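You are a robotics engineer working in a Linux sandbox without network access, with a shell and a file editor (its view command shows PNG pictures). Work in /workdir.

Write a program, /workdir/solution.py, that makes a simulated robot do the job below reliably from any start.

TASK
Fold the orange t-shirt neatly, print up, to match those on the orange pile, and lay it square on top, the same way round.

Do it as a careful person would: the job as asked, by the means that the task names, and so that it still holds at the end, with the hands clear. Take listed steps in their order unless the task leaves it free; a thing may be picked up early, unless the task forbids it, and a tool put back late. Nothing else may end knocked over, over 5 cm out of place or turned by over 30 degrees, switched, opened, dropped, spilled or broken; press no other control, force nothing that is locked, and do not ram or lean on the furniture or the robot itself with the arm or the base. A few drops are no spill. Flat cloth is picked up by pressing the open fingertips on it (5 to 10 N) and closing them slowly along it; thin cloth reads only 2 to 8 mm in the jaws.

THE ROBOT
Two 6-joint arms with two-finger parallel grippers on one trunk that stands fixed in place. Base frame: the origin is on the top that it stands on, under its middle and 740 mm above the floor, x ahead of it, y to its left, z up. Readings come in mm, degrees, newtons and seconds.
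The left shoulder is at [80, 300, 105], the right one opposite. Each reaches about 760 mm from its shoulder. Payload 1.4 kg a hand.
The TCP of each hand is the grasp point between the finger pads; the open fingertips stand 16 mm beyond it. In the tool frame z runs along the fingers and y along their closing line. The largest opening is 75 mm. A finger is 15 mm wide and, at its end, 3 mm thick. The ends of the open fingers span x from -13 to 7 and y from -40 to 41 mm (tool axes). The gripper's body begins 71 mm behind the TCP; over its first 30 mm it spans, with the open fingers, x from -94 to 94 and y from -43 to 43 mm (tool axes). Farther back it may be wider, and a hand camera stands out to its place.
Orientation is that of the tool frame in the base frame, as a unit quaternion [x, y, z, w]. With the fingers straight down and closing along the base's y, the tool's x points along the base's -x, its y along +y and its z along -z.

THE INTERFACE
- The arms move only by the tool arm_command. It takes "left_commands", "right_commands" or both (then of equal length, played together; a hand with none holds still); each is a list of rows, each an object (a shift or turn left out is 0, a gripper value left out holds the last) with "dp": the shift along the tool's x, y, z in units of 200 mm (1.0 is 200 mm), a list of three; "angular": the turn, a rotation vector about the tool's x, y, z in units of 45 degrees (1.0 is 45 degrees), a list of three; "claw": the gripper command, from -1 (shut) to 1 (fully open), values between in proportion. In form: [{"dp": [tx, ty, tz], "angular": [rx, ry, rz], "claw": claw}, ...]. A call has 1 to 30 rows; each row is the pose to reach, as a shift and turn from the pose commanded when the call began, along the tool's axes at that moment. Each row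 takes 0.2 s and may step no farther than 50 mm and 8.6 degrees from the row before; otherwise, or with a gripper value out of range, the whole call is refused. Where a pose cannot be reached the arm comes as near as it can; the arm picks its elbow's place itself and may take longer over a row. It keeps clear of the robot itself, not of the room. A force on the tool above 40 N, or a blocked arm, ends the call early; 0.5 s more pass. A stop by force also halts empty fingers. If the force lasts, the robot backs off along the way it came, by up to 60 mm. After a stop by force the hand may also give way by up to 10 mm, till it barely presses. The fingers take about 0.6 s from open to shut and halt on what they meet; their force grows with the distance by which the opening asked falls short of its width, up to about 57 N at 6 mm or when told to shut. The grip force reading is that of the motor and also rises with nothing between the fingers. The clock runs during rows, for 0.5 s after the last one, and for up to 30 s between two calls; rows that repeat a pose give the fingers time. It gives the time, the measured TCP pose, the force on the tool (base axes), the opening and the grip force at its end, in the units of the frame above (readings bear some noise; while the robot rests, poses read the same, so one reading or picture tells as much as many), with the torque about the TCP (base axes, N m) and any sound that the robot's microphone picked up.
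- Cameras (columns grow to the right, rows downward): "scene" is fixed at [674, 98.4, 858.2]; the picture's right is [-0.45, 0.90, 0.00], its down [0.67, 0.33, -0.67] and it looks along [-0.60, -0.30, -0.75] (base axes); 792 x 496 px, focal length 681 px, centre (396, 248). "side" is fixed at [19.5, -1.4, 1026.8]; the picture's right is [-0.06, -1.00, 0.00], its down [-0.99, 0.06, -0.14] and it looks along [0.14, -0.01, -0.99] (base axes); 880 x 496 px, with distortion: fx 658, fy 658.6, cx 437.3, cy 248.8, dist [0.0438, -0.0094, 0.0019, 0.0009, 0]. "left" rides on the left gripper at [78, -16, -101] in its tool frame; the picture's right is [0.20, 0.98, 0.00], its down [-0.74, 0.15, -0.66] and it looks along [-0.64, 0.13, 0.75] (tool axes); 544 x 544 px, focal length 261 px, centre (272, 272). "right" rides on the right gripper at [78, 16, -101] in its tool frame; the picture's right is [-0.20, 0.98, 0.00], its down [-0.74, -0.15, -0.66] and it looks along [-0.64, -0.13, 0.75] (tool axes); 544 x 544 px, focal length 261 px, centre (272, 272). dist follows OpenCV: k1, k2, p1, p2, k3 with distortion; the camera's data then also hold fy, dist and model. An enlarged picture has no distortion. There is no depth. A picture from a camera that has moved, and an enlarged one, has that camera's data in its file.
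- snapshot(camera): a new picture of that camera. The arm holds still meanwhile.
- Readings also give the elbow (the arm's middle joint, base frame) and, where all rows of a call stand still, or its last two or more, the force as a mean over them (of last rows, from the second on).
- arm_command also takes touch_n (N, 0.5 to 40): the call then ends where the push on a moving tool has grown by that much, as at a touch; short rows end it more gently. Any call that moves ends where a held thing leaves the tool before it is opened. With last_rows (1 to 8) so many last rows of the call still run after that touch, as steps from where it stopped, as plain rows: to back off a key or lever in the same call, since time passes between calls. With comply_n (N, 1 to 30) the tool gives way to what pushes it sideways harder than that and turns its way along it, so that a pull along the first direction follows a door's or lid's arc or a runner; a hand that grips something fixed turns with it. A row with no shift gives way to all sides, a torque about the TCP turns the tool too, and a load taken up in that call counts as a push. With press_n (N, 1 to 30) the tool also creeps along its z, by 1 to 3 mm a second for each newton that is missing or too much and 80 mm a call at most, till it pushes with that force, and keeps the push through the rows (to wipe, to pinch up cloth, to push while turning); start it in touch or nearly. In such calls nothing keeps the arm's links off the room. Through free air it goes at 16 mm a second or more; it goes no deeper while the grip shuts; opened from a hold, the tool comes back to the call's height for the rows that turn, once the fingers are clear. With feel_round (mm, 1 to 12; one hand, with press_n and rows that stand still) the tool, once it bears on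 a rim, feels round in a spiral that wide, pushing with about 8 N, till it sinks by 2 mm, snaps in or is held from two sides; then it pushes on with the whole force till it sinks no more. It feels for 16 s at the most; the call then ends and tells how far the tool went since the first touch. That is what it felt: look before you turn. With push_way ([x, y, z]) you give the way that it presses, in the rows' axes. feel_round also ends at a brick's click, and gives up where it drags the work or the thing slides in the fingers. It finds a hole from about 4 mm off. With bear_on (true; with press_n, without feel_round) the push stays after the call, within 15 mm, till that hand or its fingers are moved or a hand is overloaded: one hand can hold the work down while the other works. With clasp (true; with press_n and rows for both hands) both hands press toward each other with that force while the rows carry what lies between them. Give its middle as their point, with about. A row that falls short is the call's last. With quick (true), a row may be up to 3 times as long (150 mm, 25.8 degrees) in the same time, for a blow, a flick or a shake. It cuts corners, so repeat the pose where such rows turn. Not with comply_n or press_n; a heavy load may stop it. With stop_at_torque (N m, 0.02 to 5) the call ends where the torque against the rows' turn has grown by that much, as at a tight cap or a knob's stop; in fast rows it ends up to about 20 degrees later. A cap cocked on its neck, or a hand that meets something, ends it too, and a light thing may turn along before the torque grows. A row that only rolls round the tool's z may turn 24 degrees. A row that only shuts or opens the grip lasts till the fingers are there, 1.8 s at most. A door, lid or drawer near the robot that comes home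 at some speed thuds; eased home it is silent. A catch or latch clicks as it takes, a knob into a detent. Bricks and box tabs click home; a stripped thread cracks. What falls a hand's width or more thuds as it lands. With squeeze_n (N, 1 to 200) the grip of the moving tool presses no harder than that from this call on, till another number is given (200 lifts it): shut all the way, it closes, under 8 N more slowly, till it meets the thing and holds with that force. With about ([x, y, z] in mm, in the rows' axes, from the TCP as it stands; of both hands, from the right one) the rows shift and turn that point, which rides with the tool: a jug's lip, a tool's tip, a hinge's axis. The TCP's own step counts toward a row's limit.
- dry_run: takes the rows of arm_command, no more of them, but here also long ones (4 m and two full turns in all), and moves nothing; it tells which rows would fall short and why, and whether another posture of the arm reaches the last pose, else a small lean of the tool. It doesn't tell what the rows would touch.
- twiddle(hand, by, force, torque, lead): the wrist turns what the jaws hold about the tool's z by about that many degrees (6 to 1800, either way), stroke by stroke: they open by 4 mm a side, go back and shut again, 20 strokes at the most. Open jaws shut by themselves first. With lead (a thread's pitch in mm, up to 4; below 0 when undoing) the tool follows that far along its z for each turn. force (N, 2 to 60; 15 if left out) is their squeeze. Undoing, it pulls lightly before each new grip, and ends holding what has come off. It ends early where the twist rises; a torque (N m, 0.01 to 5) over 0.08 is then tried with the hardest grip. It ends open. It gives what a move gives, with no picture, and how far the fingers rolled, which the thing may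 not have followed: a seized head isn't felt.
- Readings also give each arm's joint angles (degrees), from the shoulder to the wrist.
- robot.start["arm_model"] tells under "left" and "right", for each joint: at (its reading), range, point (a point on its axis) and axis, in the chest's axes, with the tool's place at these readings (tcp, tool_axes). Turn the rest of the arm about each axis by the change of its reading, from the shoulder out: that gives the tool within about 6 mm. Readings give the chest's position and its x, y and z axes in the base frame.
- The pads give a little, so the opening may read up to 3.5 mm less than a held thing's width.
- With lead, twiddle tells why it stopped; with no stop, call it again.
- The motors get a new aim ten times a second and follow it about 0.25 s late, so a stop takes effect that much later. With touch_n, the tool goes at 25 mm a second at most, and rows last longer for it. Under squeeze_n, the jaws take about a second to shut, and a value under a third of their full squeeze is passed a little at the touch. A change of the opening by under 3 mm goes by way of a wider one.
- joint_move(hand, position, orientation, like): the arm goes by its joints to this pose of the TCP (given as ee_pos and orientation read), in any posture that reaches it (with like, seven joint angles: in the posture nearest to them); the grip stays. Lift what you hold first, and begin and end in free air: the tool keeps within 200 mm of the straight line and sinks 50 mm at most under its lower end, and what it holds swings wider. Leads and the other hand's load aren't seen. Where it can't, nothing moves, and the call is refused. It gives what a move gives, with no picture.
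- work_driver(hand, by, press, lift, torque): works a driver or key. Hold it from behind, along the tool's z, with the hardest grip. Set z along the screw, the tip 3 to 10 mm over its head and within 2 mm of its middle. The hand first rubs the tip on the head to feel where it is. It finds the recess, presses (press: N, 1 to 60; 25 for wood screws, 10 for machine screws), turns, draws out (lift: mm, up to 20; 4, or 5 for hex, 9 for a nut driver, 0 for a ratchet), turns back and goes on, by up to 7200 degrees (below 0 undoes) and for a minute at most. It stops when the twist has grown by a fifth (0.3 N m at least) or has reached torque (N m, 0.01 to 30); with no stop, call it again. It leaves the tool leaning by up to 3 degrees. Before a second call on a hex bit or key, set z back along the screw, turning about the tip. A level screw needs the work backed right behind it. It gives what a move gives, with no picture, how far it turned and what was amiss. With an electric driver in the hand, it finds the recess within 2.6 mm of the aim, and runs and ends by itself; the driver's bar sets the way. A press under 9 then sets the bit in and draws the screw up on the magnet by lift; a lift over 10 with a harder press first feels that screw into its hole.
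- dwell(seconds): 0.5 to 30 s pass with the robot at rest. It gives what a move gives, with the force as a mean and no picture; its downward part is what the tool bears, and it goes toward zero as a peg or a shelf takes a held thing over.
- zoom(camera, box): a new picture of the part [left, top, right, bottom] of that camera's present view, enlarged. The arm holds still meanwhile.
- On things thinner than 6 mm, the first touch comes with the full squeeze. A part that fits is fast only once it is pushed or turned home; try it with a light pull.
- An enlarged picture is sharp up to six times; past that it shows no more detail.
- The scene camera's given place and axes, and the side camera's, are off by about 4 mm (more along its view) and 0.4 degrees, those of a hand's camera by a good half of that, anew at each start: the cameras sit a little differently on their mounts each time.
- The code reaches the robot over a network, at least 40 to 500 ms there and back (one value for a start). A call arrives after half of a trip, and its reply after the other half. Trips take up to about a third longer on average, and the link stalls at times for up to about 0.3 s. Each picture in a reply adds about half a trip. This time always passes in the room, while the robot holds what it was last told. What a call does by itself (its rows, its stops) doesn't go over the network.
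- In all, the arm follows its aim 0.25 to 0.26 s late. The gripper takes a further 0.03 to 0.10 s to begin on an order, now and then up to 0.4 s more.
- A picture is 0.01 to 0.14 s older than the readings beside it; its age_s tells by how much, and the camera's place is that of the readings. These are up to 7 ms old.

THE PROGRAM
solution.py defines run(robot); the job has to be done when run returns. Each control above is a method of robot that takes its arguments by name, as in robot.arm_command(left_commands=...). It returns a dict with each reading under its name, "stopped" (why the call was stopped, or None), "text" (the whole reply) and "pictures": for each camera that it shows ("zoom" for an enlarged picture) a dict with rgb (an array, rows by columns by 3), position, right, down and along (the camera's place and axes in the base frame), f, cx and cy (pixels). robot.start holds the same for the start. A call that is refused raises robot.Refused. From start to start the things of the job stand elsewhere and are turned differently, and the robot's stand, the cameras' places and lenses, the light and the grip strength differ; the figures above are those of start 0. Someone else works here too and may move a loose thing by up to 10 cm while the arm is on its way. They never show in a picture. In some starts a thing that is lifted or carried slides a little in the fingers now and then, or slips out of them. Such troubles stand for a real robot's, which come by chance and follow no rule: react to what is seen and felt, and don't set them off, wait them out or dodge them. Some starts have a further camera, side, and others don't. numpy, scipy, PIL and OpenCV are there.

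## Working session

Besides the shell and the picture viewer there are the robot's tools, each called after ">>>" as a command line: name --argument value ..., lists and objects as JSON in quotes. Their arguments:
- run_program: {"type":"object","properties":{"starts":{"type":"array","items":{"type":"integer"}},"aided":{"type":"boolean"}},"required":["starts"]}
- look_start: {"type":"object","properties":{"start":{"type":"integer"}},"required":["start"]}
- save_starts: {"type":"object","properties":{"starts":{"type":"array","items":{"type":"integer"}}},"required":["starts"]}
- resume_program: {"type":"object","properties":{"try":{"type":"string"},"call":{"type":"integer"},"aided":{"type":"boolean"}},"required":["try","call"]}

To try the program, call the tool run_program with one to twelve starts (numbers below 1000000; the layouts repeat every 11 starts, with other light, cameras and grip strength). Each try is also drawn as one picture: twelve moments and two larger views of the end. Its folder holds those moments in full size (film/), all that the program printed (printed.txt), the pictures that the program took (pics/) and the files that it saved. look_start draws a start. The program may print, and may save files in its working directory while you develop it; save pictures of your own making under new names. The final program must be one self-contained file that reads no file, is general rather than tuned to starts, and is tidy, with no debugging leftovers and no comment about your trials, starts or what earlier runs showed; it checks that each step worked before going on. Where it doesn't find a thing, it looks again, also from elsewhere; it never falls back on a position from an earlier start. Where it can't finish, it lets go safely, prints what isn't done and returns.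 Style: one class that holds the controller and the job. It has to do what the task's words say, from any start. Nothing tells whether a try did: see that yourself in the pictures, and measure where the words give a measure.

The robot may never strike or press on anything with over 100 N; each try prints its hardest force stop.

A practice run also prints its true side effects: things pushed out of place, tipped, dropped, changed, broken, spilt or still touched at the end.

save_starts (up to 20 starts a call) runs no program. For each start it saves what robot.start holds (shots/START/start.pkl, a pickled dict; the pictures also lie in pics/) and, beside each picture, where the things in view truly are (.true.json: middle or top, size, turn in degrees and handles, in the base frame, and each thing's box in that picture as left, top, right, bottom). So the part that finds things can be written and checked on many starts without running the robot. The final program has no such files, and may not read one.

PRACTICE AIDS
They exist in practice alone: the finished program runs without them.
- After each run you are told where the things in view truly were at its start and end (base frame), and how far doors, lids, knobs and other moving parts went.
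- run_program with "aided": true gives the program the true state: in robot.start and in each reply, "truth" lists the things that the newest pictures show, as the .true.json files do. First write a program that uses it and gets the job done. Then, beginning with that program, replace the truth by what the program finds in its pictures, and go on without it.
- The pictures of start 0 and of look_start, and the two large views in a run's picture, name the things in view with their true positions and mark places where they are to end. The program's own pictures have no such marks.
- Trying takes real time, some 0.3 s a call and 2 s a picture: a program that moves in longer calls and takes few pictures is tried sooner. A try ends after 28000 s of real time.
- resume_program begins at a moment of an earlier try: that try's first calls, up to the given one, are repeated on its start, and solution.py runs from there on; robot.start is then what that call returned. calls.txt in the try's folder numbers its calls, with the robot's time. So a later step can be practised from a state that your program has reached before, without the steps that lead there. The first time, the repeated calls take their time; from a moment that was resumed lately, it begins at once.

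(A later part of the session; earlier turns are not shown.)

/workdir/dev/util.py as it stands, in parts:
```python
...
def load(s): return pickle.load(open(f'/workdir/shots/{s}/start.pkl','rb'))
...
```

View /workdir/v/a.png

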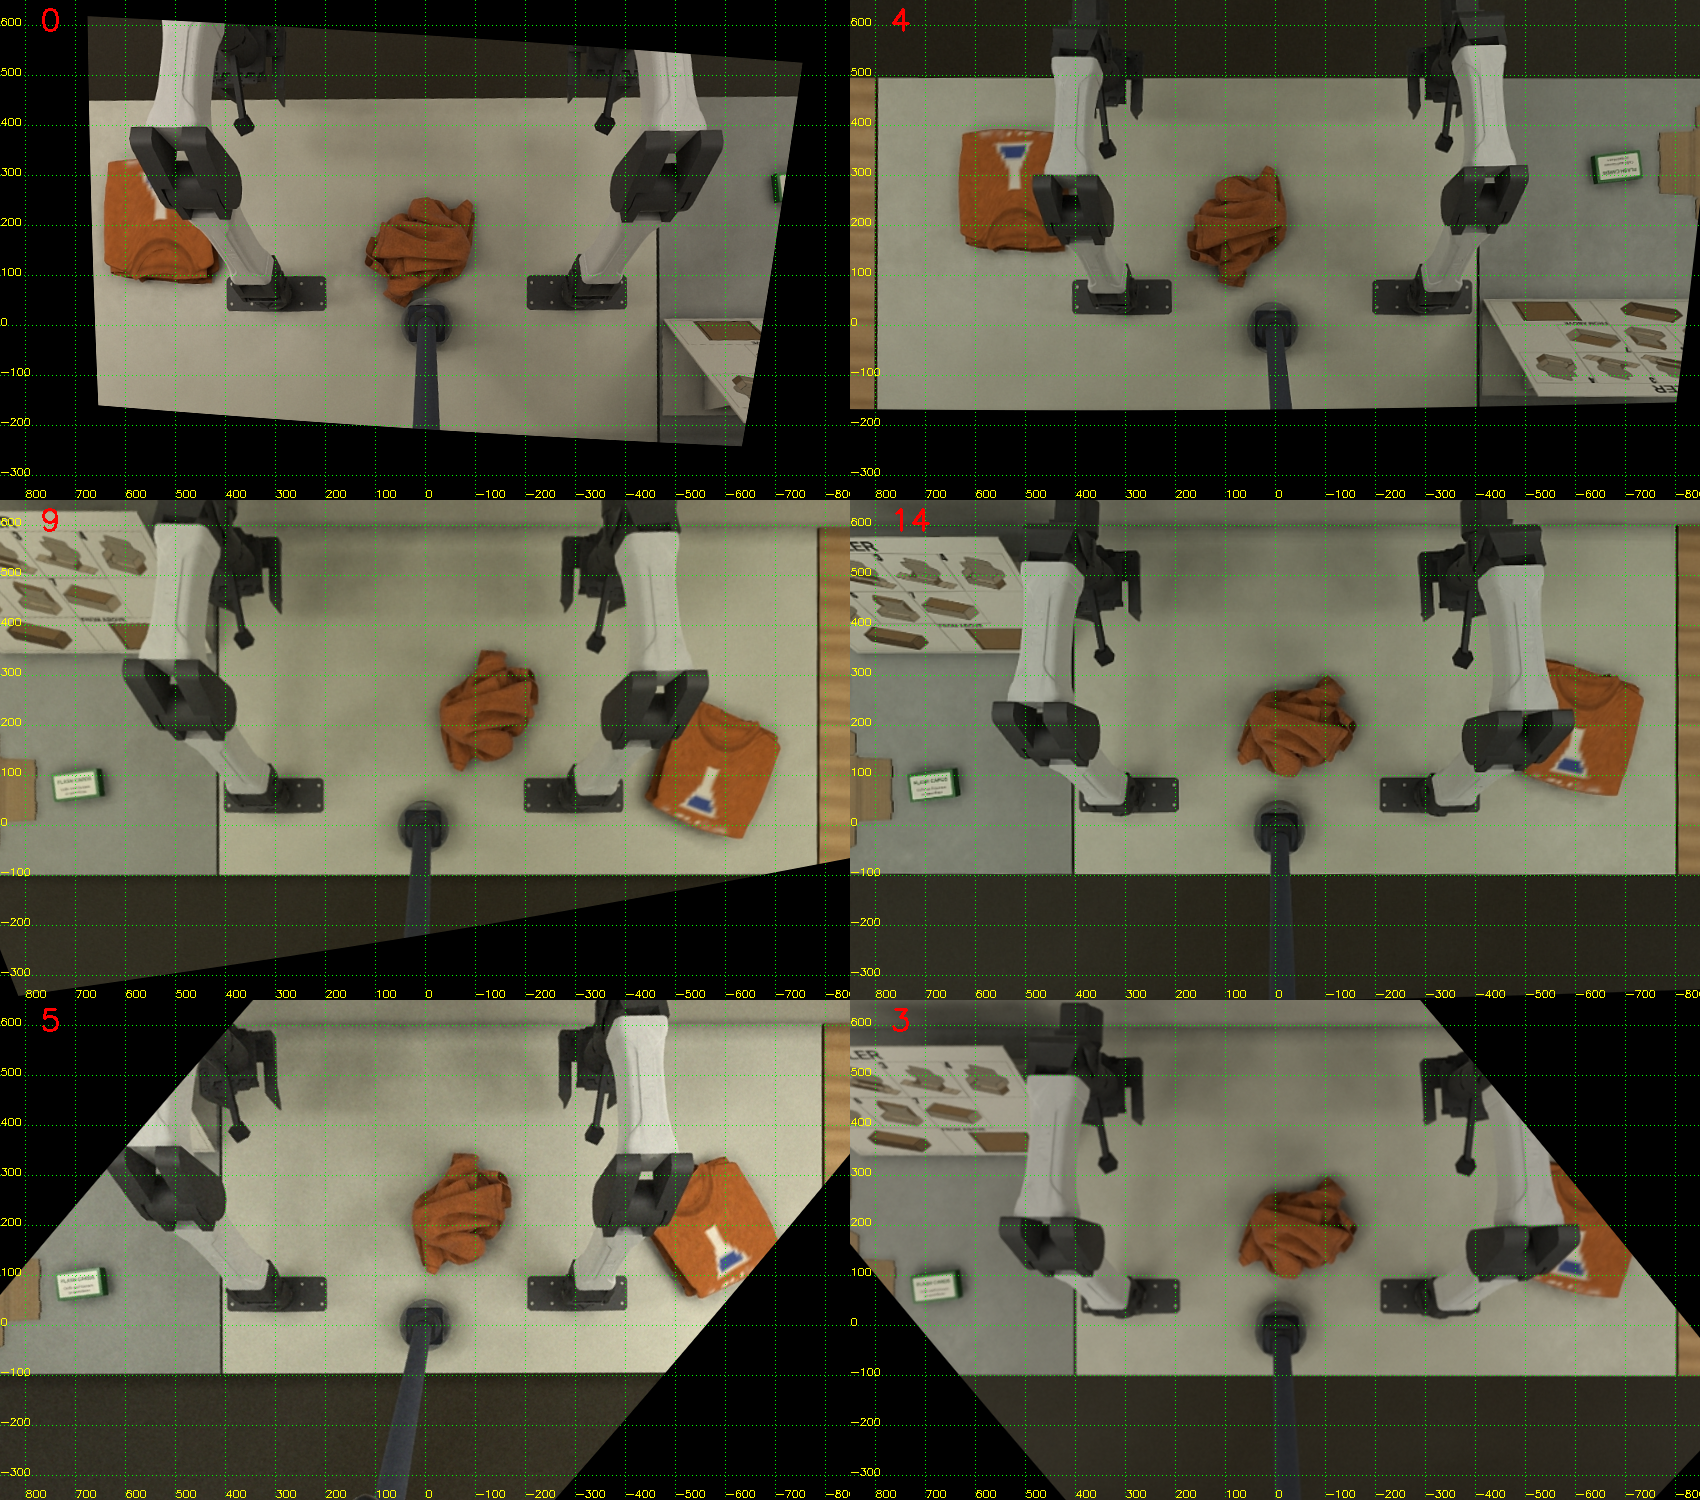

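```bash
cd /workdir; cat > dev/kin.py <<'E'
import numpy as np
from scipy.spatial.transform import Rotation as Rot
def rod(a,t):
    K=np.array([[0,-a[2],a[1]],[a[2],0,-a[0]],[-a[1],a[0],0]])
    return np.eye(3)+np.sin(t)*K+(1-np.cos(t))*K@K
class Arm:
    def __init__(s,m,chest):
        idx=[0,1,3,4,5,6]
        s.at=np.radians(np.array(m['at'])[idx]); s.rng=np.radians(np.array(m['range'])[idx])
        s.pt=np.array(m['point'])[idx]+chest; ax=np.array(m['axis'])[idx]; s.ax=ax/np.linalg.norm(ax,axis=1)[:,None]
        s.tcp=np.array(m['tcp'])+chest; s.R=Rot.from_matrix(np.array(m['tool_axes']).T).as_matrix()
    def fk(s,q):
        R=np.eye(3); t=np.zeros(3); P=[];A=[]
        for i in range(6):
            p=R@s.pt[i]+t; a=R@s.ax[i]; P.append(p);A.append(a)
            Q=rod(a,q[i]-s.at[i]); R=Q@R; t=Q@(t-p)+p
        return R@s.tcp+t,R@s.R,np.array(P),np.array(A)
    def ik(s,p,R,q=None,n=40):
        if q is None:
            q=s.at.copy(); d=p-s.pt[0]; q[0]=np.arctan2(d[1],d[0])*s.ax[0][2]
        q=q.copy()
        for _ in range(n):
            c,Rc,P,A=s.fk(q)
            e=np.r_[p-c,200*Rot.from_matrix(R@Rc.T).as_rotvec()]
            if np.linalg.norm(e)<0.3: break
            J=np.vstack([np.cross(A,c-P).T,200*A.T])
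            dq=np.linalg.solve(J.T@J+100*np.eye(6),J.T@e)
            lock=((q<=s.rng[:,0]+1e-6)&(dq<0))|((q>=s.rng[:,1]-1e-6)&(dq>0))
            if lock.any():
                J[:,lock]=0; dq=np.linalg.solve(J.T@J+100*np.eye(6),J.T@e)
            dq*=min(1,0.4/max(np.abs(dq).max(),1e-9))
            q=np.clip(q+dq,s.rng[:,0],s.rng[:,1])
        return q,np.linalg.norm(e)
def tool(yaw=0,tilt=0,az=0):
    R0=np.diag([-1.,1,-1]); z=np.array([0,0,1.])
    a=np.radians(az)
    return rod(np.array([np.sin(a),-np.cos(a),0]),np.radians(tilt))@rod(z,np.radians(yaw))@R0
E
python3 -c "
import sys;sys.path.insert(0,'dev')
from util import *; from kin import *
d=load(0); A=Arm(d['arm_model']['left'],np.array(d['chest position']))
print('min tilt reachable; cols radius')
rs=list(range(50,800,50)); print('    ',' '.join('%7d'%r for r in rs))
for z in [15,50,100,150,200,250,300,400,500,600,700]:
    row=[]
    for r in rs:
        ok=[t for t in range(-60,150,5) if A.ik(np.array([60+r,300,z]),tool(0,t,0))[1]<1]
        row.append('%3d:%3d'%(min(ok),max(ok)) if ok else '   -   ')
    print('%4d'%z,' '.join(row))
"
```

```text
min tilt reachable; cols radius
          50     100     150     200     250     300     350     400     450     500     550     600     650     700     750
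  15 -60: 25 -60: 50 -60: 50 -45: 55 -35: 55 -30: 65 -20: 75 -10: 80   0: 85  10: 85  20: 90  30:100  45:105  55:130  75:115
  50 -60: 30 -60: 50 -50: 50 -40: 65 -30: 65 -20: 70 -15: 80  -5: 85   0: 85  10: 90  25: 95  35:100  45:110  60:135  75:115
 100 -25: 40 -30: 50 -30: 75 -25: 70 -20: 75 -10: 80  -5: 90   0: 90  10: 95  20: 95  30:100  40:105  50:110  60:140  80:120
 150  30: 50   0: 55  -5: 75  -5: 75  -5: 90   0: 90   5:100  10:100  15:100  25:105  35:105  45:110  55:115  65:130  85:125
 200  45: 60  25: 65  15: 75  10: 85  10:100  10:105  10:110  15:105  25:110  30:110  40:110  50:115  60:120  70:145  90:125
 250  55: 75  40: 75  30: 85  20: 95  20:115  20:115  20:115  25:115  30:115  40:115  50:120  60:120  65:130  80:145  95:125
 300  60: 85  50: 90  40: 95  35:105  30:125  30:125  30:125  35:120  40:120  50:120  55:125  65:130  75:135  85:145 105:125
 400  75:105  65:110  60:125  55:145  50:145  50:140  55:135  55:135  60:135  70:135  75:140  80:145  90:145 105:140    -   
 500  90:140  85:145  80:145  75:145  75:145  75:145  75:145  80:145  85:145  90:145  95:145 105:145 115:145    -       -   
 600 110:145 105:145 100:145 100:145 100:145 100:145 100:145 100:145 105:145 110:145 120:145    -       -       -       -   
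 700 130:145 125:145 125:145 120:145 120:145 120:145 125:145 130:145 135:145    -       -       -       -       -       -   
```

```bash
cd /workdir; cat > dev/base0.py <<'E'
import numpy as np, time, pickle, cv2
from scipy.spatial.transform import Rotation as Rot
def rod(a,t):
    K=np.array([[0,-a[2],a[1]],[a[2],0,-a[0]],[-a[1],a[0],0]])
    return np.eye(3)+np.sin(t)*K+(1-np.cos(t))*K@K
def tool(yaw=0,tilt=0,az=0):
    R0=np.diag([-1.,1,-1]); z=np.array([0,0,1.])
    a=np.radians(az)
    return rod(np.array([np.sin(a),-np.cos(a),0]),np.radians(tilt))@rod(z,np.radians(yaw))@R0
class X:
    def __init__(s,robot):
        s.r=robot; s.last=robot.start; s.t0=time.time()
        s.cmd={h:s.meas(h) for h in('left','right')}
    def meas(s,h):
        return np.array(s.last[h+'_ee_pos'],float),Rot.from_quat(s.last[h+'_orientation']).as_matrix()
    def log(s,tag):
        r=s.last
        print(tag,'real %.0f'%(time.time()-s.t0),'clock',r.get('clock'),'stopped',r['stopped'],list(r.get('pictures',{})))
        for h in('left','right'):
            p,R=s.meas(h)
            print('    ',h,p,'cmd',np.round(s.cmd[h][0]),'ang',np.round(np.degrees(Rot.from_matrix(R@s.cmd[h][1].T).as_rotvec()),1),r[h+'_contact_force'],r[h+'_grip_width'],r[h+'_gripper_force'])
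        for t in r.get('truth',[]) or []:
            if isinstance(t,dict) and t['name']=='orange t-shirt': print('    ',t)
    def go(s,tag='',step=45,hold=0,claw={},opts={},**tg):
        n=1
        for h,(p,R) in tg.items():
            p0,R0=s.cmd[h]
            n=max(n,int(np.ceil(np.linalg.norm(np.array(p)-p0)/step)),int(np.ceil(np.degrees(Rot.from_matrix(R0.T@R).magnitude())/8)))
        a={}
        for h,(p,R) in tg.items():
            p0,R0=s.cmd[h]; dp=R0.T@(np.array(p)-p0)/200; w=np.degrees(Rot.from_matrix(R0.T@R).as_rotvec())/45
            rows=[dict(dp=list(dp*min(i+1,n)/n),angular=list(w*min(i+1,n)/n)) for i in range(n+hold)]
            if h in claw:
                for r in rows: r['claw']=claw[h]
            a[h+'_commands']=rows; s.cmd[h]=(np.array(p,float),R)
        s.last=s.r.arm_command(**a,**opts); s.log(tag); return s.last
    def snap(s,*cams):
        for c in cams:
            t=time.time(); r=s.r.snapshot(camera=c); print('snap',c,'%.1f'%(time.time()-t),r.get('clock'))
            for t in r.get('truth',[]) or []:
                if isinstance(t,dict) and t['name']=='orange t-shirt': print('    ',t)
E
cat dev/base0.py > solution.py; cat >> solution.py <<'E'
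def run(robot):
    x=X(robot); print(robot.start.get('truth')); print(dir(robot))
    import os; print(os.getcwd(),os.cpu_count())
    r=robot.zoom(camera='side',box=[600,290,780,470]); print(r['text']); print(r.keys())
    r=x.go('hover',right=([231,-126,160],tool(45,10,45))); print(r['text'])
    x.snap('right')
    x.go('down',right=([231,-126,45],tool(45,0,45)))
    x.go('shut',right=x.cmd['right'],claw={'right':-1},hold=3)
    x.go('lift',right=([250,-100,200],tool(45,30,45)))
    x.go('lift',right=([300,-20,500],tool(45,85,45)))
    x.snap('side','scene','left')
    x.go('lift',right=([300,-20,680],tool(45,125,45)))
    x.snap('side','scene')
    x.go('look',left=([330,300,200],tool(-70,50,-70)))
    x.snap('left')
E
```

```text
(no output)
```

>>> run_program --starts '[9]' --aided true

```text
start 9: the program ran to its end; ended at 15 s after 15 calls; force stops 0; side effects: club tee is still touched; picture: runs/004_start9/film.png
truly, at the start (base frame, mm): orange t-shirt middle [231.0, -126.0, 30.0], its own corners (two of the hem, then the upper outer ends) [[152.0, -138.0, 2.0], [232.0, -157.0, 4.0], [254.0, -209.0, 1.0], [145.0, -66.0, 1.0]], the middle of its top edge [332.0, -109.0, 9.0], 18% lying open; folded orange t-shirt middle [121.0, -565.0, 10.0], turned -113.0 degrees; folded orange t-shirt middle [111.0, -567.0, 31.0], turned -110.0 degrees
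truly, at the end (base frame, mm): orange t-shirt middle [323.0, 8.0, 611.0], its own corners (two of the hem, then the upper outer ends) [[352.0, -20.0, 508.0], [331.0, 16.0, 616.0], [363.0, -36.0, 562.0], [308.0, 54.0, 392.0]], the middle of its top edge [390.0, -52.0, 562.0], 11% lying open
rs': [[233.0, -18.0, 277.0], [403.0, -58.0, 348.0], [401.0, 7.0, 296.0], [277.0, 63.0, 398.0]], 'top_z': 548.0, 'own_corners': [[315.0, -16.0, 315.0], [328.0, 5.0, 406.0], [358.0, -51.0, 359.0], [280.0, 13.0, 188.0]], 'lies_open': 0.1, 'neck': [386.0, -61.0, 354.0]}
lift real 88 clock 11.7 stopped None []
     left [397.3 293.7 116.5] cmd [397. 294. 116.] ang [-0.  -0.  -0.1] [-0.6, -0.1, 0.1] 74.9 0.1
     right [306.9 -14.5 654.7] cmd [300. -20. 680.] ang [-3.6  3.9 -0.4] [-2.3, -0.3, -7.2] 9.9 54.1
     {'name': 'orange t-shirt', 'centre': [328.0, 14.0, 601.0], 'corners': [[269.0, -41.0, 678.0], [420.0, -40.0, 550.0], [402.0, 70.0, 463.0], [291.0, 82.0, 595.0]], 'top_z': 723.0, 'own_corners': [[361.0, -8.0, 499.0], [337.0, 21.0, 605.0], [373.0, -29.0, 552.0], [317.0, 59.0, 381.0]], 'lies_open': 0.12, 'neck': [402.0, -42.0, 552.0]}
snap side 2.0 None
     {'name': 'orange t-shirt', 'centre': [327.0, 15.0, 607.0], 'corners': [[284.0, 76.0, 581.0], [268.0, -43.0, 682.0], [417.0, -39.0, 553.0], [404.0, 77.0, 472.0]], 'top_z': 728.0, 'own_corners': [[360.0, -6.0, 504.0], [336.0, 21.0, 611.0], [371.0, -27.0, 557.0], [320.0, 69.0, 388.0]], 'lies_open': 0.12, 'neck': [400.0, -42.0, 556.0]}
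snap scene 2.1 None
     {'name': 'orange t-shirt', 'centre': [324.0, 11.0, 611.0], 'corners': [[266.0, -45.0, 686.0], [409.0, -46.0, 556.0], [398.0, 69.0, 474.0], [284.0, 76.0, 596.0]], 'top_z': 732.0, 'own_corners': [[356.0, -11.0, 508.0], [334.0, 18.0, 615.0], [364.0, -31.0, 560.0], [312.0, 66.0, 392.0]], 'lies_open': 0.12, 'neck': [391.0, -49.0, 560.0]}
look real 115 clock 14.9 stopped None []
     left [329.3 300.8 192.5] cmd [330. 300. 200.] ang [1.2 1.4 1.3] [-1.7, -3.4, -3.4] 74.9 0.0
     right [304.1 -18.8 665.4] cmd [300. -20. 680.] ang [-2.1  2.3 -0.6] [-2.5, -0.8, -7.2] 9.9 53.6
     {'name': 'orange t-shirt', 'centre': [322.0, 8.0, 611.0], 'corners': [[266.0, -46.0, 687.0], [409.0, -50.0, 559.0], [398.0, 54.0, 480.0], [285.0, 76.0, 607.0]], 'top_z': 734.0, 'own_corners': [[351.0, -21.0, 508.0], [331.0, 16.0, 616.0], [363.0, -36.0, 562.0], [304.0, 52.0, 392.0]], 'lies_open': 0.11, 'neck': [391.0, -52.0, 561.0]}
snap left 1.9 None
     {'name': 'orange t-shirt', 'centre': [322.0, 8.0, 611.0], 'corners': [[266.0, -46.0, 687.0], [408.0, -50.0, 558.0], [399.0, 55.0, 480.0], [286.0, 76.0, 607.0]], 'top_z': 734.0, 'own_corners': [[351.0, -20.0, 508.0], [331.0, 16.0, 616.0], [363.0, -36.0, 562.0], [306.0, 53.0, 392.0]], 'lies_open': 0.11, 'neck': [390.0, -52.0, 561.0]}
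```

```bash
cd /workdir; ls -R runs/004_start9 | head -60; cat runs/004_start9/calls.txt | cut -c1-200; cut -c1-400 runs/004_start9/printed.txt | head -90
```

```text
runs/004_start9:
calls.txt
film
film.png
pics
printed.txt
solution.py

runs/004_start9/film:
00_0s.png
01_0s.png
02_6s.png
03_6s.png
04_6s.png
05_10s.png
06_10s.png
07_12s.png
08_12s.png
09_12s.png
10_15s.png
11_15s.png

runs/004_start9/pics:
000_left.json
000_left.png
000_right.json
000_right.png
000_scene.json
000_scene.png
000_side.json
000_side.png
001_zoom.json
001_zoom.png
003_right.json
003_right.png
009_side.json
009_side.png
010_scene.json
010_scene.png
011_left.json
011_left.png
013_side.json
013_side.png
014_scene.json
014_scene.png
016_left.json
016_left.png
1 0.1 s zoom
2 2.0 s arm_command
3 2.1 s snapshot
4 3.4 s arm_command
5 6.2 s arm_command
6 7.6 s arm_command
7 9.6 s arm_command
8 9.7 s snapshot
9 9.9 s snapshot
10 10.0 s snapshot
11 11.7 s arm_command
12 11.8 s snapshot
13 11.9 s snapshot
14 14.9 s arm_command
15 15.0 s snapshot
[{'name': 'orange t-shirt', 'centre': [231.0, -126.0, 30.0], 'corners': [[107.0, -76.0, 15.0], [264.0, -227.0, 13.0], [349.0, -114.0, 6.0], [191.0, -34.0, 9.0]], 'top_z': 88.0, 'own_corners': [[152.0, -138.0, 2.0], [232.0, -157.0, 4.0], [254.0, -209.0, 1.0], [145.0, -66.0, 1.0]], 'lies_open': 0.18, 'neck': [332.0, -109.0, 9.0]}, {'name': 'folded orange t-shirt', 'centre': [121.0, -565.0, 10.0], 's
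['Refused', '__class__', '__delattr__', '__dict__', '__dir__', '__doc__', '__eq__', '__firstlineno__', '__format__', '__ge__', '__getattr__', '__getattribute__', '__getstate__', '__gt__', '__hash__', '__init__', '__init_subclass__', '__le__', '__lt__', '__module__', '__ne__', '__new__', '__reduce__', '__reduce_ex__', '__repr__', '__setattr__', '__sizeof__', '__static_attributes__', '__str__', '__s
/workdir/runs/004_start9 2
2.81 times; it has an f, cx and cy of its own
dict_keys(['stopped', 'text', '2.81 times; it has an f, cx and cy of its own', 'truth', 'pictures'])
hover real 3 clock 2.0 stopped None []
     left [397.3 293.7 116.5] cmd [397. 294. 116.] ang [-0.  -0.  -0.1] [0.0, 0.1, -1.1] 74.9 0.1
     right [ 233.4 -123.7  161.1] cmd [ 231. -126.  160.] ang [0.2 1.3 0.7] [2.2, 2.3, 3.0] 74.9 0.1
     {'name': 'orange t-shirt', 'centre': [231.0, -126.0, 30.0], 'corners': [[107.0, -76.0, 15.0], [264.0, -227.0, 13.0], [349.0, -114.0, 6.0], [191.0, -34.0, 9.0]], 'top_z': 88.0, 'own_corners': [[152.0, -138.0, 2.0], [232.0, -157.0, 4.0], [254.0, -209.0, 1.0], [145.0, -66.0, 1.0]], 'lies_open': 0.18, 'neck': [332.0, -109.0, 9.0]}
clock: 2.0
left_ee_pos: [397.3, 293.7, 116.5]
left_orientation: [-0.002, 1.0, -0.006, -0.003]
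left_contact_force: [0.0, 0.1, -1.1]
left_moment: [0.0, -0.01, 0.02]
left_grip_width: 74.9
left_gripper_force: 0.1
left_joint angles: [0.6, 24.8, 0.0, 76.3, 79.2, 89.3, 0.8]
left_elbow: [191.0, 299.2, 345.1]
right_ee_pos: [233.4, -123.7, 161.1]
right_orientation: [-0.386, 0.919, 0.04, 0.071]
right_contact_force: [2.2, 2.3, 3.0]
right_moment: [-0.04, 0.02, 0.09]
right_grip_width: 74.9
right_gripper_force: 0.1
right_joint angles: [44.8, -3.8, 0.0, 99.2, 75.3, 88.8, -0.7]
right_elbow: [62.1, -297.9, 368.0]
right joints allow a turn about the tool's z of: [120.0, -120.0]
chest position: [0.0, -0.0, 105.0]
chest axes: [[1.0, 0.0, 0.0], [0.0, 1.0, 0.0], [0.0, 0.0, 1.0]]
snap right 0.7 None
     {'name': 'orange t-shirt', 'centre': [231.0, -126.0, 30.0], 'corners': [[107.0, -76.0, 15.0], [264.0, -227.0, 13.0], [349.0, -114.0, 6.0], [191.0, -34.0, 9.0]], 'top_z': 88.0, 'own_corners': [[152.0, -138.0, 2.0], [232.0, -157.0, 4.0], [254.0, -209.0, 1.0], [145.0, -66.0, 1.0]], 'lies_open': 0.18, 'neck': [332.0, -109.0, 9.0]}
down real 8 clock 3.4 stopped None []
     left [397.3 293.7 116.5] cmd [397. 294. 116.] ang [-0.  -0.  -0.1] [-1.0, -0.2, 0.3] 74.9 0.1
     right [ 226.7 -130.6   51.4] cmd [ 231. -126.   45.] ang [-0.3  0.7  0.4] [0.2, 0.5, 2.2] 74.9 0.0
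     {'name': 'orange t-shirt', 'centre': [231.0, -126.0, 23.0], 'corners': [[108.0, -76.0, 16.0], [263.0, -227.0, 12.0], [350.0, -115.0, 6.0], [191.0, -34.0, 9.0]], 'top_z': 63.0, 'own_corners': [[152.0, -138.0, 2.0], [232.0, -157.0, 3.0], [254.0, -209.0, 1.0], [145.0, -66.0, 1.0]], 'lies_open': 0.18, 'neck': [333.0, -109.0, 10.0]}
shut real 37 clock 6.2 stopped None []
     left [397.3 293.7 116.5] cmd [397. 294. 116.] ang [-0.  -0.  -0.1] [-0.3, -1.3, -0.2] 74.9 0.1
     right [ 231.8 -125.8   49.6] cmd [ 231. -126.   45.] ang [ 0.7 -0.5  0.2] [-0.1, -0.5, 2.0] 10.3 55.7
     {'name': 'orange t-shirt', 'centre': [231.0, -122.0, 23.0], 'corners': [[108.0, -74.0, 15.0], [252.0, -228.0, 13.0], [351.0, -117.0, 6.0], [192.0, -33.0, 9.0]], 'top_z': 76.0, 'own_corners': [[150.0, -138.0, 2.0], [230.0, -158.0, 3.0], [255.0, -209.0, 1.0], [145.0, -65.0, 1.0]], 'lies_open': 0.17, 'neck': [334.0, -110.0, 11.0]}
lift real 53 clock 7.6 stopped None []
     left [397.3 293.7 116.5] cmd [397. 294. 116.] ang [-0.  -0.  -0.1] [0.0, -0.5, -0.5] 74.9 0.0
     right [ 251.  -100.5  188.5] cmd [ 250. -100.  200.] ang [-0.4  1.   0.3] [-0.1, -1.1, -3.7] 10.3 54.9
     {'name': 'orange t-shirt', 'centre': [254.0, -84.0, 109.0], 'corners': [[128.0, -52.0, 12.0], [220.0, -166.0, 70.0], [335.0, -149.0, 50.0], [365.0, -61.0, 20.0]], 'top_z': 227.0, 'own_corners': [[208.0, -132.0, 31.0], [250.0, -109.0, 80.0], [326.0, -140.0, 31.0], [149.0, -65.0, 1.0]], 'lies_open': 0.14, 'neck': [356.0, -61.0, 17.0]}
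lift real 71 clock 9.6 stopped None []
     left [397.3 293.7 116.5] cmd [397. 294. 116.] ang [-0.  -0.  -0.1] [1.0, 0.3, -0.1] 74.9 0.0
     right [298.6 -27.  483.7] cmd [300. -20. 500.] ang [-2.6  2.8  0.4] [-0.2, -2.3, -6.5] 10.3 54.5
     {'name': 'orange t-shirt', 'centre': [322.0, 7.0, 411.0], 'corners': [[278.0, 68.0, 399.0], [273.0, -43.0, 510.0], [416.0, -35.0, 344.0], [390.0, 71.0, 270.0]], 'top_z': 545.0, 'own_corners': [[321.0, -4.0, 316.0], [331.0, 9.0, 404.0], [368.0, -35.0, 355.0], [299.0, 41.0, 186.0]], 'lies_open': 0.11, 'neck': [399.0, -41.0, 350.0]}
snap side 1.7 None
     {'name': 'orange t-shirt', 'centre': [323.0, 7.0, 415.0], 'corners': [[278.0, 68.0, 403.0], [274.0, -43.0, 513.0], [429.0, -18.0, 320.0], [390.0, 69.0, 274.0]], 'top_z': 549.0, 'own_corners': [[321.0, -5.0, 320.0], [331.0, 9.0, 408.0], [369.0, -37.0, 359.0], [297.0, 42.0, 190.0]], 'lies_open': 0.11, 'neck': [399.0, -42.0, 354.0]}
snap scene 2.0 None
     {'name': 'orange t-shirt', 'centre': [321.0, 2.0, 414.0], 'corners': [[240.0, -16.0, 281.0], [409.0, -52.0, 350.0], [405.0, 15.0, 300.0], [278.0, 65.0, 401.0]], 'top_z': 549.0, 'own_corners': [[320.0, -12.0, 318.0], [330.0, 5.0, 408.0], [363.0, -47.0, 360.0], [284.0, 30.0, 188.0]], 'lies_open': 0.1, 'neck': [392.0, -56.0, 355.0]}
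snap left 1.6 None
     {'name': 'orange t-shirt', 'centre': [319.0, 0.0, 412.0], 'corners': [[233.0, -18.0, 277.0], [403.0, -58.0, 348.0], [401.0, 7.0, 296.0], [277.0, 63.0, 398.0]], 'top_z': 548.0, 'own_corners': [[315.0, -16.0, 315.0], [328.0, 5.0, 406.0], [358.0, -51.0, 359.0], [280.0, 13.0, 188.0]], 'lies_open': 0.1, 'neck': [386.0, -61.0, 354.0]}
lift real 88 clock 11.7 stopped None []
     left [397.3 293.7 116.5] cmd [397. 294. 116.] ang [-0.  -0.  -0.1] [-0.6, -0.1, 0.1] 74.9 0.1
     right [306.9 -14.5 654.7] cmd [300. -20. 680.] ang [-3.6  3.9 -0.4] [-2.3, -0.3, -7.2] 9.9 54.1
     {'name': 'orange t-shirt', 'centre': [328.0, 14.0, 601.0], 'corners': [[269.0, -41.0, 678.0], [420.0, -40.0, 550.0], [402.0, 70.0, 463.0], [291.0, 82.0, 595.0]], 'top_z': 723.0, 'own_corners': [[361.0, -8.0, 499.0], [337.0, 21.0, 605.0], [373.0, -29.0, 552.0], [317.0, 59.0, 381.0]], 'lies_open': 0.12, 'neck': [402.0, -42.0, 552.0]}
snap side 2.0 None
     {'name': 'orange t-shirt', 'centre': [327.0, 15.0, 607.0], 'corners': [[284.0, 76.0, 581.0], [268.0, -43.0, 682.0], [417.0, -39.0, 553.0], [404.0, 77.0, 472.0]], 'top_z': 728.0, 'own_corners': [[360.0, -6.0, 504.0], [336.0, 21.0, 611.0], [371.0, -27.0, 557.0], [320.0, 69.0, 388.0]], 'lies_open': 0.12, 'neck': [400.0, -42.0, 556.0]}
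snap scene 2.1 None
     {'name': 'orange t-shirt', 'centre': [324.0, 11.0, 611.0], 'corners': [[266.0, -45.0, 686.0], [409.0, -46.0, 556.0], [398.0, 69.0, 474.0], [284.0, 76.0, 596.0]], 'top_z': 732.0, 'own_corners': [[356.0, -11.0, 508.0], [334.0, 18.0, 615.0], [364.0, -31.0, 560.0], [312.0, 66.0, 392.0]], 'lies_open': 0.12, 'neck': [391.0, -49.0, 560.0]}
look real 115 clock 14.9 stopped None []
     left [329.3 300.8 192.5] cmd [330. 300. 200.] ang [1.2 1.4 1.3] [-1.7, -3.4, -3.4] 74.9 0.0
     right [304.1 -18.8 665.4] cmd [300. -20. 680.] ang [-2.1  2.3 -0.6] [-2.5, -0.8, -7.2] 9.9 53.6
     {'name': 'orange t-shirt', 'centre': [322.0, 8.0, 611.0], 'corners': [[266.0, -46.0, 687.0], [409.0, -50.0, 559.0], [398.0, 54.0, 480.0], [285.0, 76.0, 607.0]], 'top_z': 734.0, 'own_corners': [[351.0, -21.0, 508.0], [331.0, 16.0, 616.0], [363.0, -36.0, 562.0], [304.0, 52.0, 392.0]], 'lies_open': 0.11, 'neck': [391.0, -52.0, 561.0]}
snap left 1.9 None
     {'name': 'orange t-shirt', 'centre': [322.0, 8.0, 611.0], 'corners': [[266.0, -46.0, 687.0], [408.0, -50.0, 558.0], [399.0, 55.0, 480.0], [286.0, 76.0, 607.0]], 'top_z': 734.0, 'own_corners': [[351.0, -20.0, 508.0], [331.0, 16.0, 616.0], [363.0, -36.0, 562.0], [306.0, 53.0, 392.0]], 'lies_open': 0.11, 'neck': [390.0, -52.0, 561.0]}
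```

View /workdir/runs/004_start9/film.png

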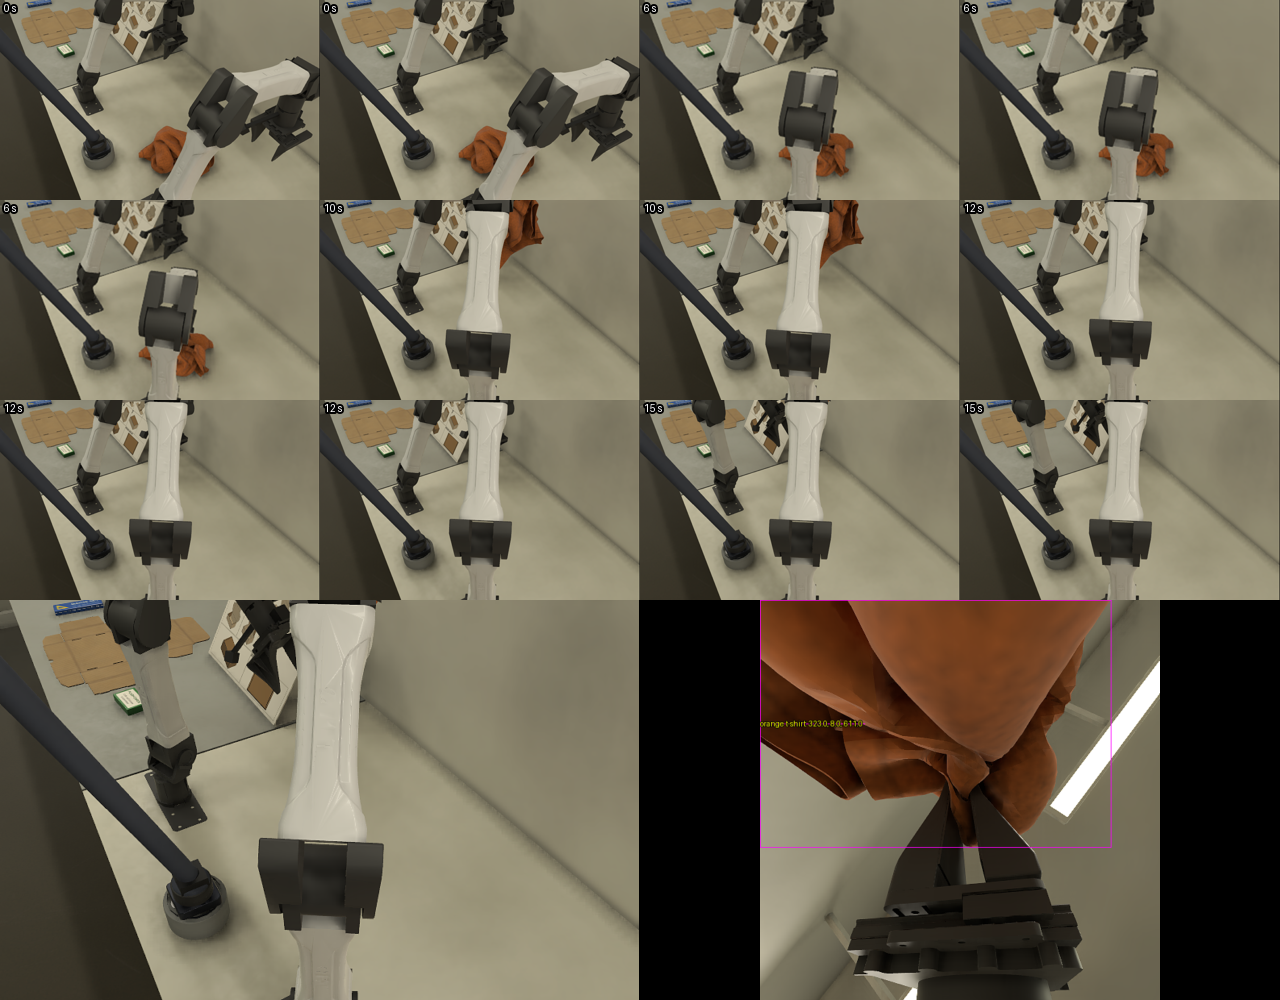

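```bash
cd /workdir; cat > dev/m.py <<'E'
import sys,cv2,numpy as np,os
def mont(files,out,cols=3,w=600,gain=1.0):
    ims=[]
    for f in files:
        im=cv2.imread(f) if isinstance(f,str) else f
        im=cv2.resize(im,(w,int(im.shape[0]*w/im.shape[1])),interpolation=cv2.INTER_AREA if im.shape[1]>w else cv2.INTER_CUBIC)
        im=np.clip(im*gain,0,255).astype('u1')
        if isinstance(f,str): cv2.putText(im,os.path.basename(f)[:-4],(4,16),0,0.55,(0,255,0),2)
        ims.append(im)
    rows=[]
    for i in range(0,len(ims),cols):
        r=ims[i:i+cols]; h=max(a.shape[0] for a in r)
        row=np.zeros((h,w*cols,3),'u1')
        for j,a in enumerate(r): row[:a.shape[0],j*w:(j+1)*w]=a
        rows.append(row)
    cv2.imwrite(out,np.vstack(rows),[cv2.IMWRITE_JPEG_QUALITY,90])
if __name__=='__main__':
    mont(sys.argv[3:],'/workdir/v/m.jpg',int(sys.argv[1]),int(sys.argv[2]),float(os.environ.get('G',1.2)))
E
cd runs/004_start9/pics; python3 /workdir/dev/m.py 3 560 001_zoom.png 003_right.png 011_left.png 009_side.png 013_side.png 016_left.png
```

```text
(no output)
```

View /workdir/v/m.jpg

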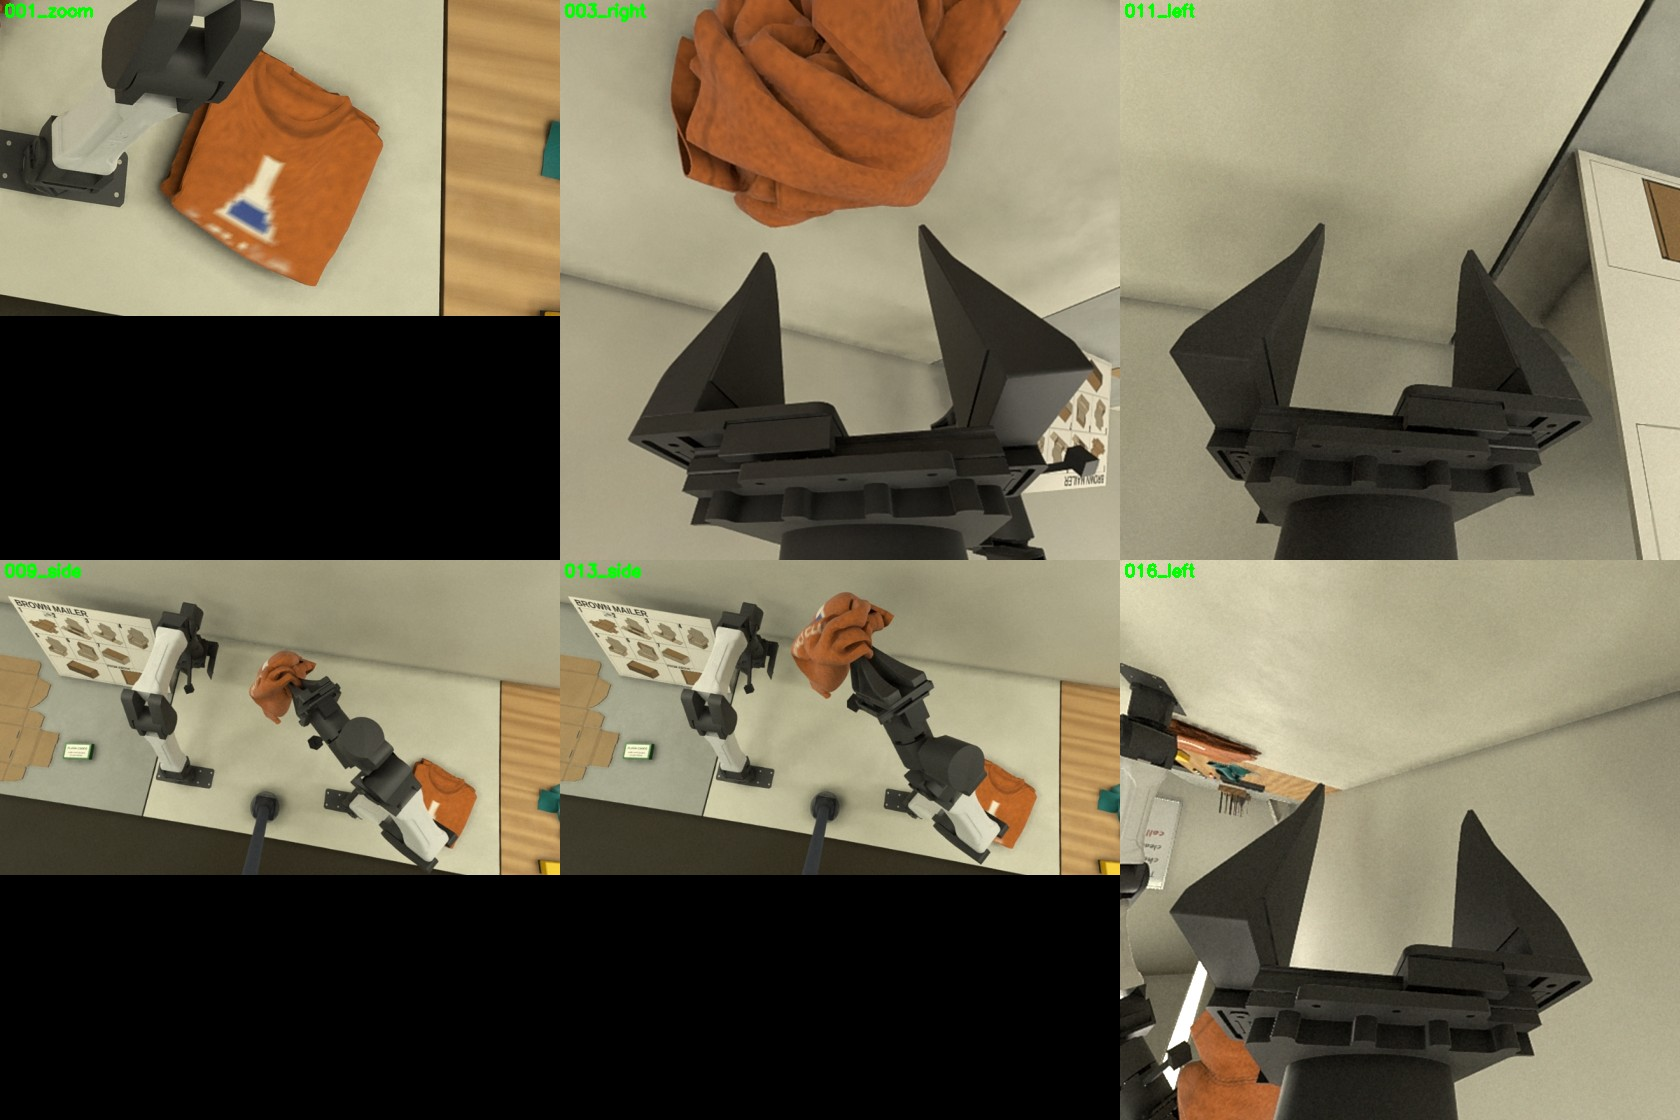

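```bash
cd /workdir; cat > dev/base1.py <<'E'
import numpy as np, time, pickle, cv2, os, json
from scipy.spatial.transform import Rotation as Rot
HANDS=('left','right')
BASE={'left':np.array([60.,300,105]),'right':np.array([60.,-300,105])}
def rot(axis,deg): return Rot.from_rotvec(np.asarray(axis,float)*np.radians(deg)).as_matrix()
def wrap(a,m=360): return (a+m/2)%m-m/2
def azim(h,p): return np.degrees(np.arctan2(p[1]-BASE[h][1],p[0]-BASE[h][0]))
def tool(yaw=0,tilt=0,az=0):
    a=np.radians(az)
    return rot([np.sin(a),-np.cos(a),0],tilt)@rot([0,0,1],yaw)@np.diag([-1.,1,-1])
def ik(h,p,R):
    w=np.asarray(p,float)-R@[44,0,166]-BASE[h]
    az=np.arctan2(w[1],w[0]); out=np.array([np.cos(az),np.sin(az),0]); lat=np.array([-out[1],out[0],0])
    z=R[:,2]; side=np.arcsin(np.clip(z@lat,-1,1)); pitch=np.pi-np.arctan2(z@out,-z[2])
    r=np.hypot(w[0],w[1])-20-74.2*np.sin(pitch); u=w[2]-74.2*np.cos(pitch)
    d=np.hypot(r,u); a,b=264.1,252.2
    c=(d*d-a*a-b*b)/(2*a*b)
    if abs(c)>1: return None
    e=np.arccos(c); s=np.arctan2(r,u)-np.arctan2(b*np.sin(e),a+b*np.cos(e))
    x0=out*np.cos(pitch)-np.array([0,0,1])*np.sin(pitch)
    roll=np.arctan2(np.cross(x0,R[:,0])@z,x0@R[:,0])
    s,e,pitch=np.degrees([s,e,pitch])
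    return np.array([np.degrees(az),s,e+13.75,wrap(pitch-s-e-13.75),np.degrees(side),np.degrees(roll)])
LO=np.array([-145,-84,30,-85,-85,-115]);HI=np.array([145,114,171,85,85,115])
def ok(h,p,R):
    q=ik(h,p,R); return q is not None and (q>LO).all() and (q<HI).all()
def pose(h,p,yaw=None,tilt=0):
    az=azim(h,p); yaw=az if yaw is None else yaw
    for t in np.arange(tilt,150,1.):
        R=tool(yaw,t,az)
        if ok(h,p,R): return np.array(p,float),R
    raise ValueError(f'unreachable {h} {p} {yaw}')
class X:
    def __init__(s,robot):
        s.r=robot; s.last=robot.start; s.t0=time.time(); s.truth=None; s.n=0
        s.cmd={h:s.meas(h) for h in HANDS}; s.yaw={h:0. for h in HANDS}; s.tilt={h:0. for h in HANDS}; s.claw={h:75. for h in HANDS}
        s.note(robot.start)
    def note(s,r):
        for t in r.get('truth',[]) or []:
            if isinstance(t,dict) and t['name']=='orange t-shirt': s.truth=t
    def meas(s,h):
        return np.array(s.last[h+'_ee_pos'],float),Rot.from_quat(s.last[h+'_orientation']).as_matrix()
    def log(s,tag,hs=HANDS):
        r=s.last; s.note(r)
        print('#%d'%s.n,tag,'real %.0f'%(time.time()-s.t0),'clock',r.get('clock'),r['stopped'] or '')
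        for h in hs:
            p,R=s.meas(h)
            print('    ',h[0],p,'cmd',np.round(s.cmd[h][0]),'ang',np.round(np.degrees(Rot.from_matrix(R@s.cmd[h][1].T).as_rotvec()),1),r[h+'_contact_force'],r[h+'_grip_width'])
        if s.truth: print('      T',np.int_(s.truth['own_corners']).tolist(),np.int_(s.truth['neck']).tolist(),s.truth['lies_open'])
    def play(s,tag,paths,**opts):
        n=max(len(v) for v in paths.values())
        for k in range(0,n,30):
            a={}
            for h,path in paths.items():
                p0,R0=s.cmd[h]; rows=[]
                for i in range(k,min(n,k+30)):
                    p,R,c=path[min(i,len(path)-1)]
                    rows.append(dict(dp=(R0.T@(p-p0)/200).tolist(),angular=(np.degrees(Rot.from_matrix(R0.T@R).as_rotvec())/45).tolist(),claw=c/37.5-1))
                a[h+'_commands']=rows; s.cmd[h]=(p,R); s.claw[h]=c
            s.last=s.r.arm_command(**a,**opts); s.n+=1; s.log(tag,list(paths))
        return s.last
    def go(s,tag,*legs,step=48,turn=8.3,hold=0,**opts):
        """legs: dicts hand -> dict(p,yaw,tilt,claw)"""
        hs=[h for h in HANDS if any(h in l for l in legs)]
        st={h:np.r_[s.cmd[h][0],s.yaw[h],s.tilt[h],s.claw[h]] for h in hs}
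        cur={h:s.cmd[h] for h in hs}; paths={h:[] for h in hs}
        for leg in legs:
            en={h:st[h].copy() for h in hs}
            for h in hs:
                g=leg.get(h,{})
                if 'p' in g: en[h][:3]=g['p']
                for i,k in enumerate(('yaw','tilt','claw')):
                    if k in g: en[h][3+i]=g[k]
                if g.get('yaw',0) is None: en[h][3]=azim(h,en[h])
            m=24; fine={}; cost=np.zeros(m)
            for h in hs:
                ps=[pose(h,v[:3],v[3],v[4]) for v in np.linspace(st[h],en[h],m+1)]
                P=np.array([a for a,_ in ps]); Q=Rot.from_matrix([b for _,b in ps])
                off=Rot.from_matrix(cur[h][1])*Q[0].inv()
                Q=Rot.from_rotvec(np.linspace(1,0,m+1)[:,None]*off.as_rotvec())*Q
                fine[h]=(P,Q)
                cost=np.maximum(cost,np.maximum(np.linalg.norm(np.diff(P,axis=0),axis=1)/leg.get('step',step),np.degrees((Q[:-1].inv()*Q[1:]).magnitude())/turn))
            cum=np.r_[0,np.cumsum(cost+1e-6)]; n=max(int(np.ceil(cum[-1]-1e-3)),leg.get('rows',1))
            u=np.interp(np.arange(1,n+1)/n*cum[-1],cum,np.arange(m+1))
            from scipy.spatial.transform import Slerp
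            for h in hs:
                P,Q=fine[h]; Rs=Slerp(np.arange(m+1),Q)(np.clip(u,0,m)).as_matrix()
                for i in range(n):
                    paths[h].append((np.array([np.interp(u[i],np.arange(m+1),P[:,j]) for j in range(3)]),Rs[i],st[h][5]+(en[h][5]-st[h][5])*((i+1)/n if leg.get('slow') else 1)))
                cur[h]=paths[h][-1][:2]; st[h]=en[h]
        for h in hs:
            paths[h]+=[paths[h][-1]]*hold; s.yaw[h],s.tilt[h]=st[h][3:5]
        return s.play(tag,paths,**opts)
    def snap(s,*cams):
        out=[]
        for c in cams:
            r=s.r.snapshot(camera=c); s.n+=1; s.note(r); out.append(r['pictures'][c])
        return out
    def zoom(s,c,box):
        r=s.r.zoom(camera=c,box=box); s.n+=1; s.note(r); return r['pictures']['zoom']
    def pinch(s,h,xy,yaw=None,width=45,hover=90,depth=6):
        s.go('hover',{h:dict(p=[*xy,max(hover,min(s.cmd[h][0][2],150))],yaw=yaw,tilt=0,claw=width)},{h:dict(p=[*xy,depth])},hold=1)
        s.go('shut',{h:dict(claw=0),'rows':4,'slow':1})
E
python3 - <<'E'
import sys;sys.path.insert(0,'/workdir/dev')
from util import *; import kin; from base1 import *
d=load(0)
for h in HANDS:
    A=kin.Arm(d['arm_model'][h],np.array(d['chest position']))
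    for i in range(3):
        q=A.at+np.random.uniform(-.5,.5,6); p,R,_,_=A.fk(q); print(h,np.degrees(q).round(1),ik(h,p,R).round(1))
E
cat dev/base1.py > solution.py; cat >> solution.py <<'E'
def run(robot):
    x=X(robot); S=int(os.getcwd().split('start')[-1]); T=x.truth
    print(robot.dry_run(left_commands=[dict(dp=[0,0,0])])['text']); print(robot.dry_run(left_commands=[dict(dp=[-3,0,0])])['text'])
    c=np.array(T['centre'][:2])
    tgt=np.array({9:T['neck'],5:T['own_corners'][2],6:T['own_corners'][3],3:T['neck']}[S][:2])
    h,o=('right','left'); sg=-1
    if S==3: 
        h,o=o,h; sg=1
    x.pinch(h,tgt,hover=130)
    x.go('lift',{h:dict(p=[*tgt,150])},{h:dict(p=[300,sg*-50,650],yaw=-sg*45),o:dict(p=[300,-sg*330,230],yaw=sg*60,tilt=45)})
    x.snap(o,'side')
    x.go('lay',{h:dict(p=[300,sg*-150,560],yaw=-sg*60),o:dict(p=[380,-sg*300,150],yaw=0,tilt=0)},{h:dict(p=[300,sg*330,60],yaw=0)})
    x.snap('side','scene')
E
```

```text
left [-5.3 36.4 52.  89.9 71.5 17.4] [  5.2  36.4  52.   89.9 -18.5 -17.5]
left [26.2 21.5 55.8 85.1 67.9 -0.3] [-26.3  21.5  55.9  85.  -22.1   0.3]
left [24.4 -0.1 94.9 59.7 94.3 28.6] [-24.4  -0.1  95.   59.6   4.3 -28.6]
right [-24.4  23.4  57.6  93.3 105.2  14.3] [-24.5  23.4  57.7  93.2 -15.2  14.3]
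right [-27.8   5.8  53.9 104.3  93.9  -2.3] [-27.8   5.8  54.  104.3  -3.9  -2.3]
right [-21.9  17.7  69.8  73.  114.8  -2.3] [-21.9  17.7  69.8  73.  -24.8  -2.3]
```

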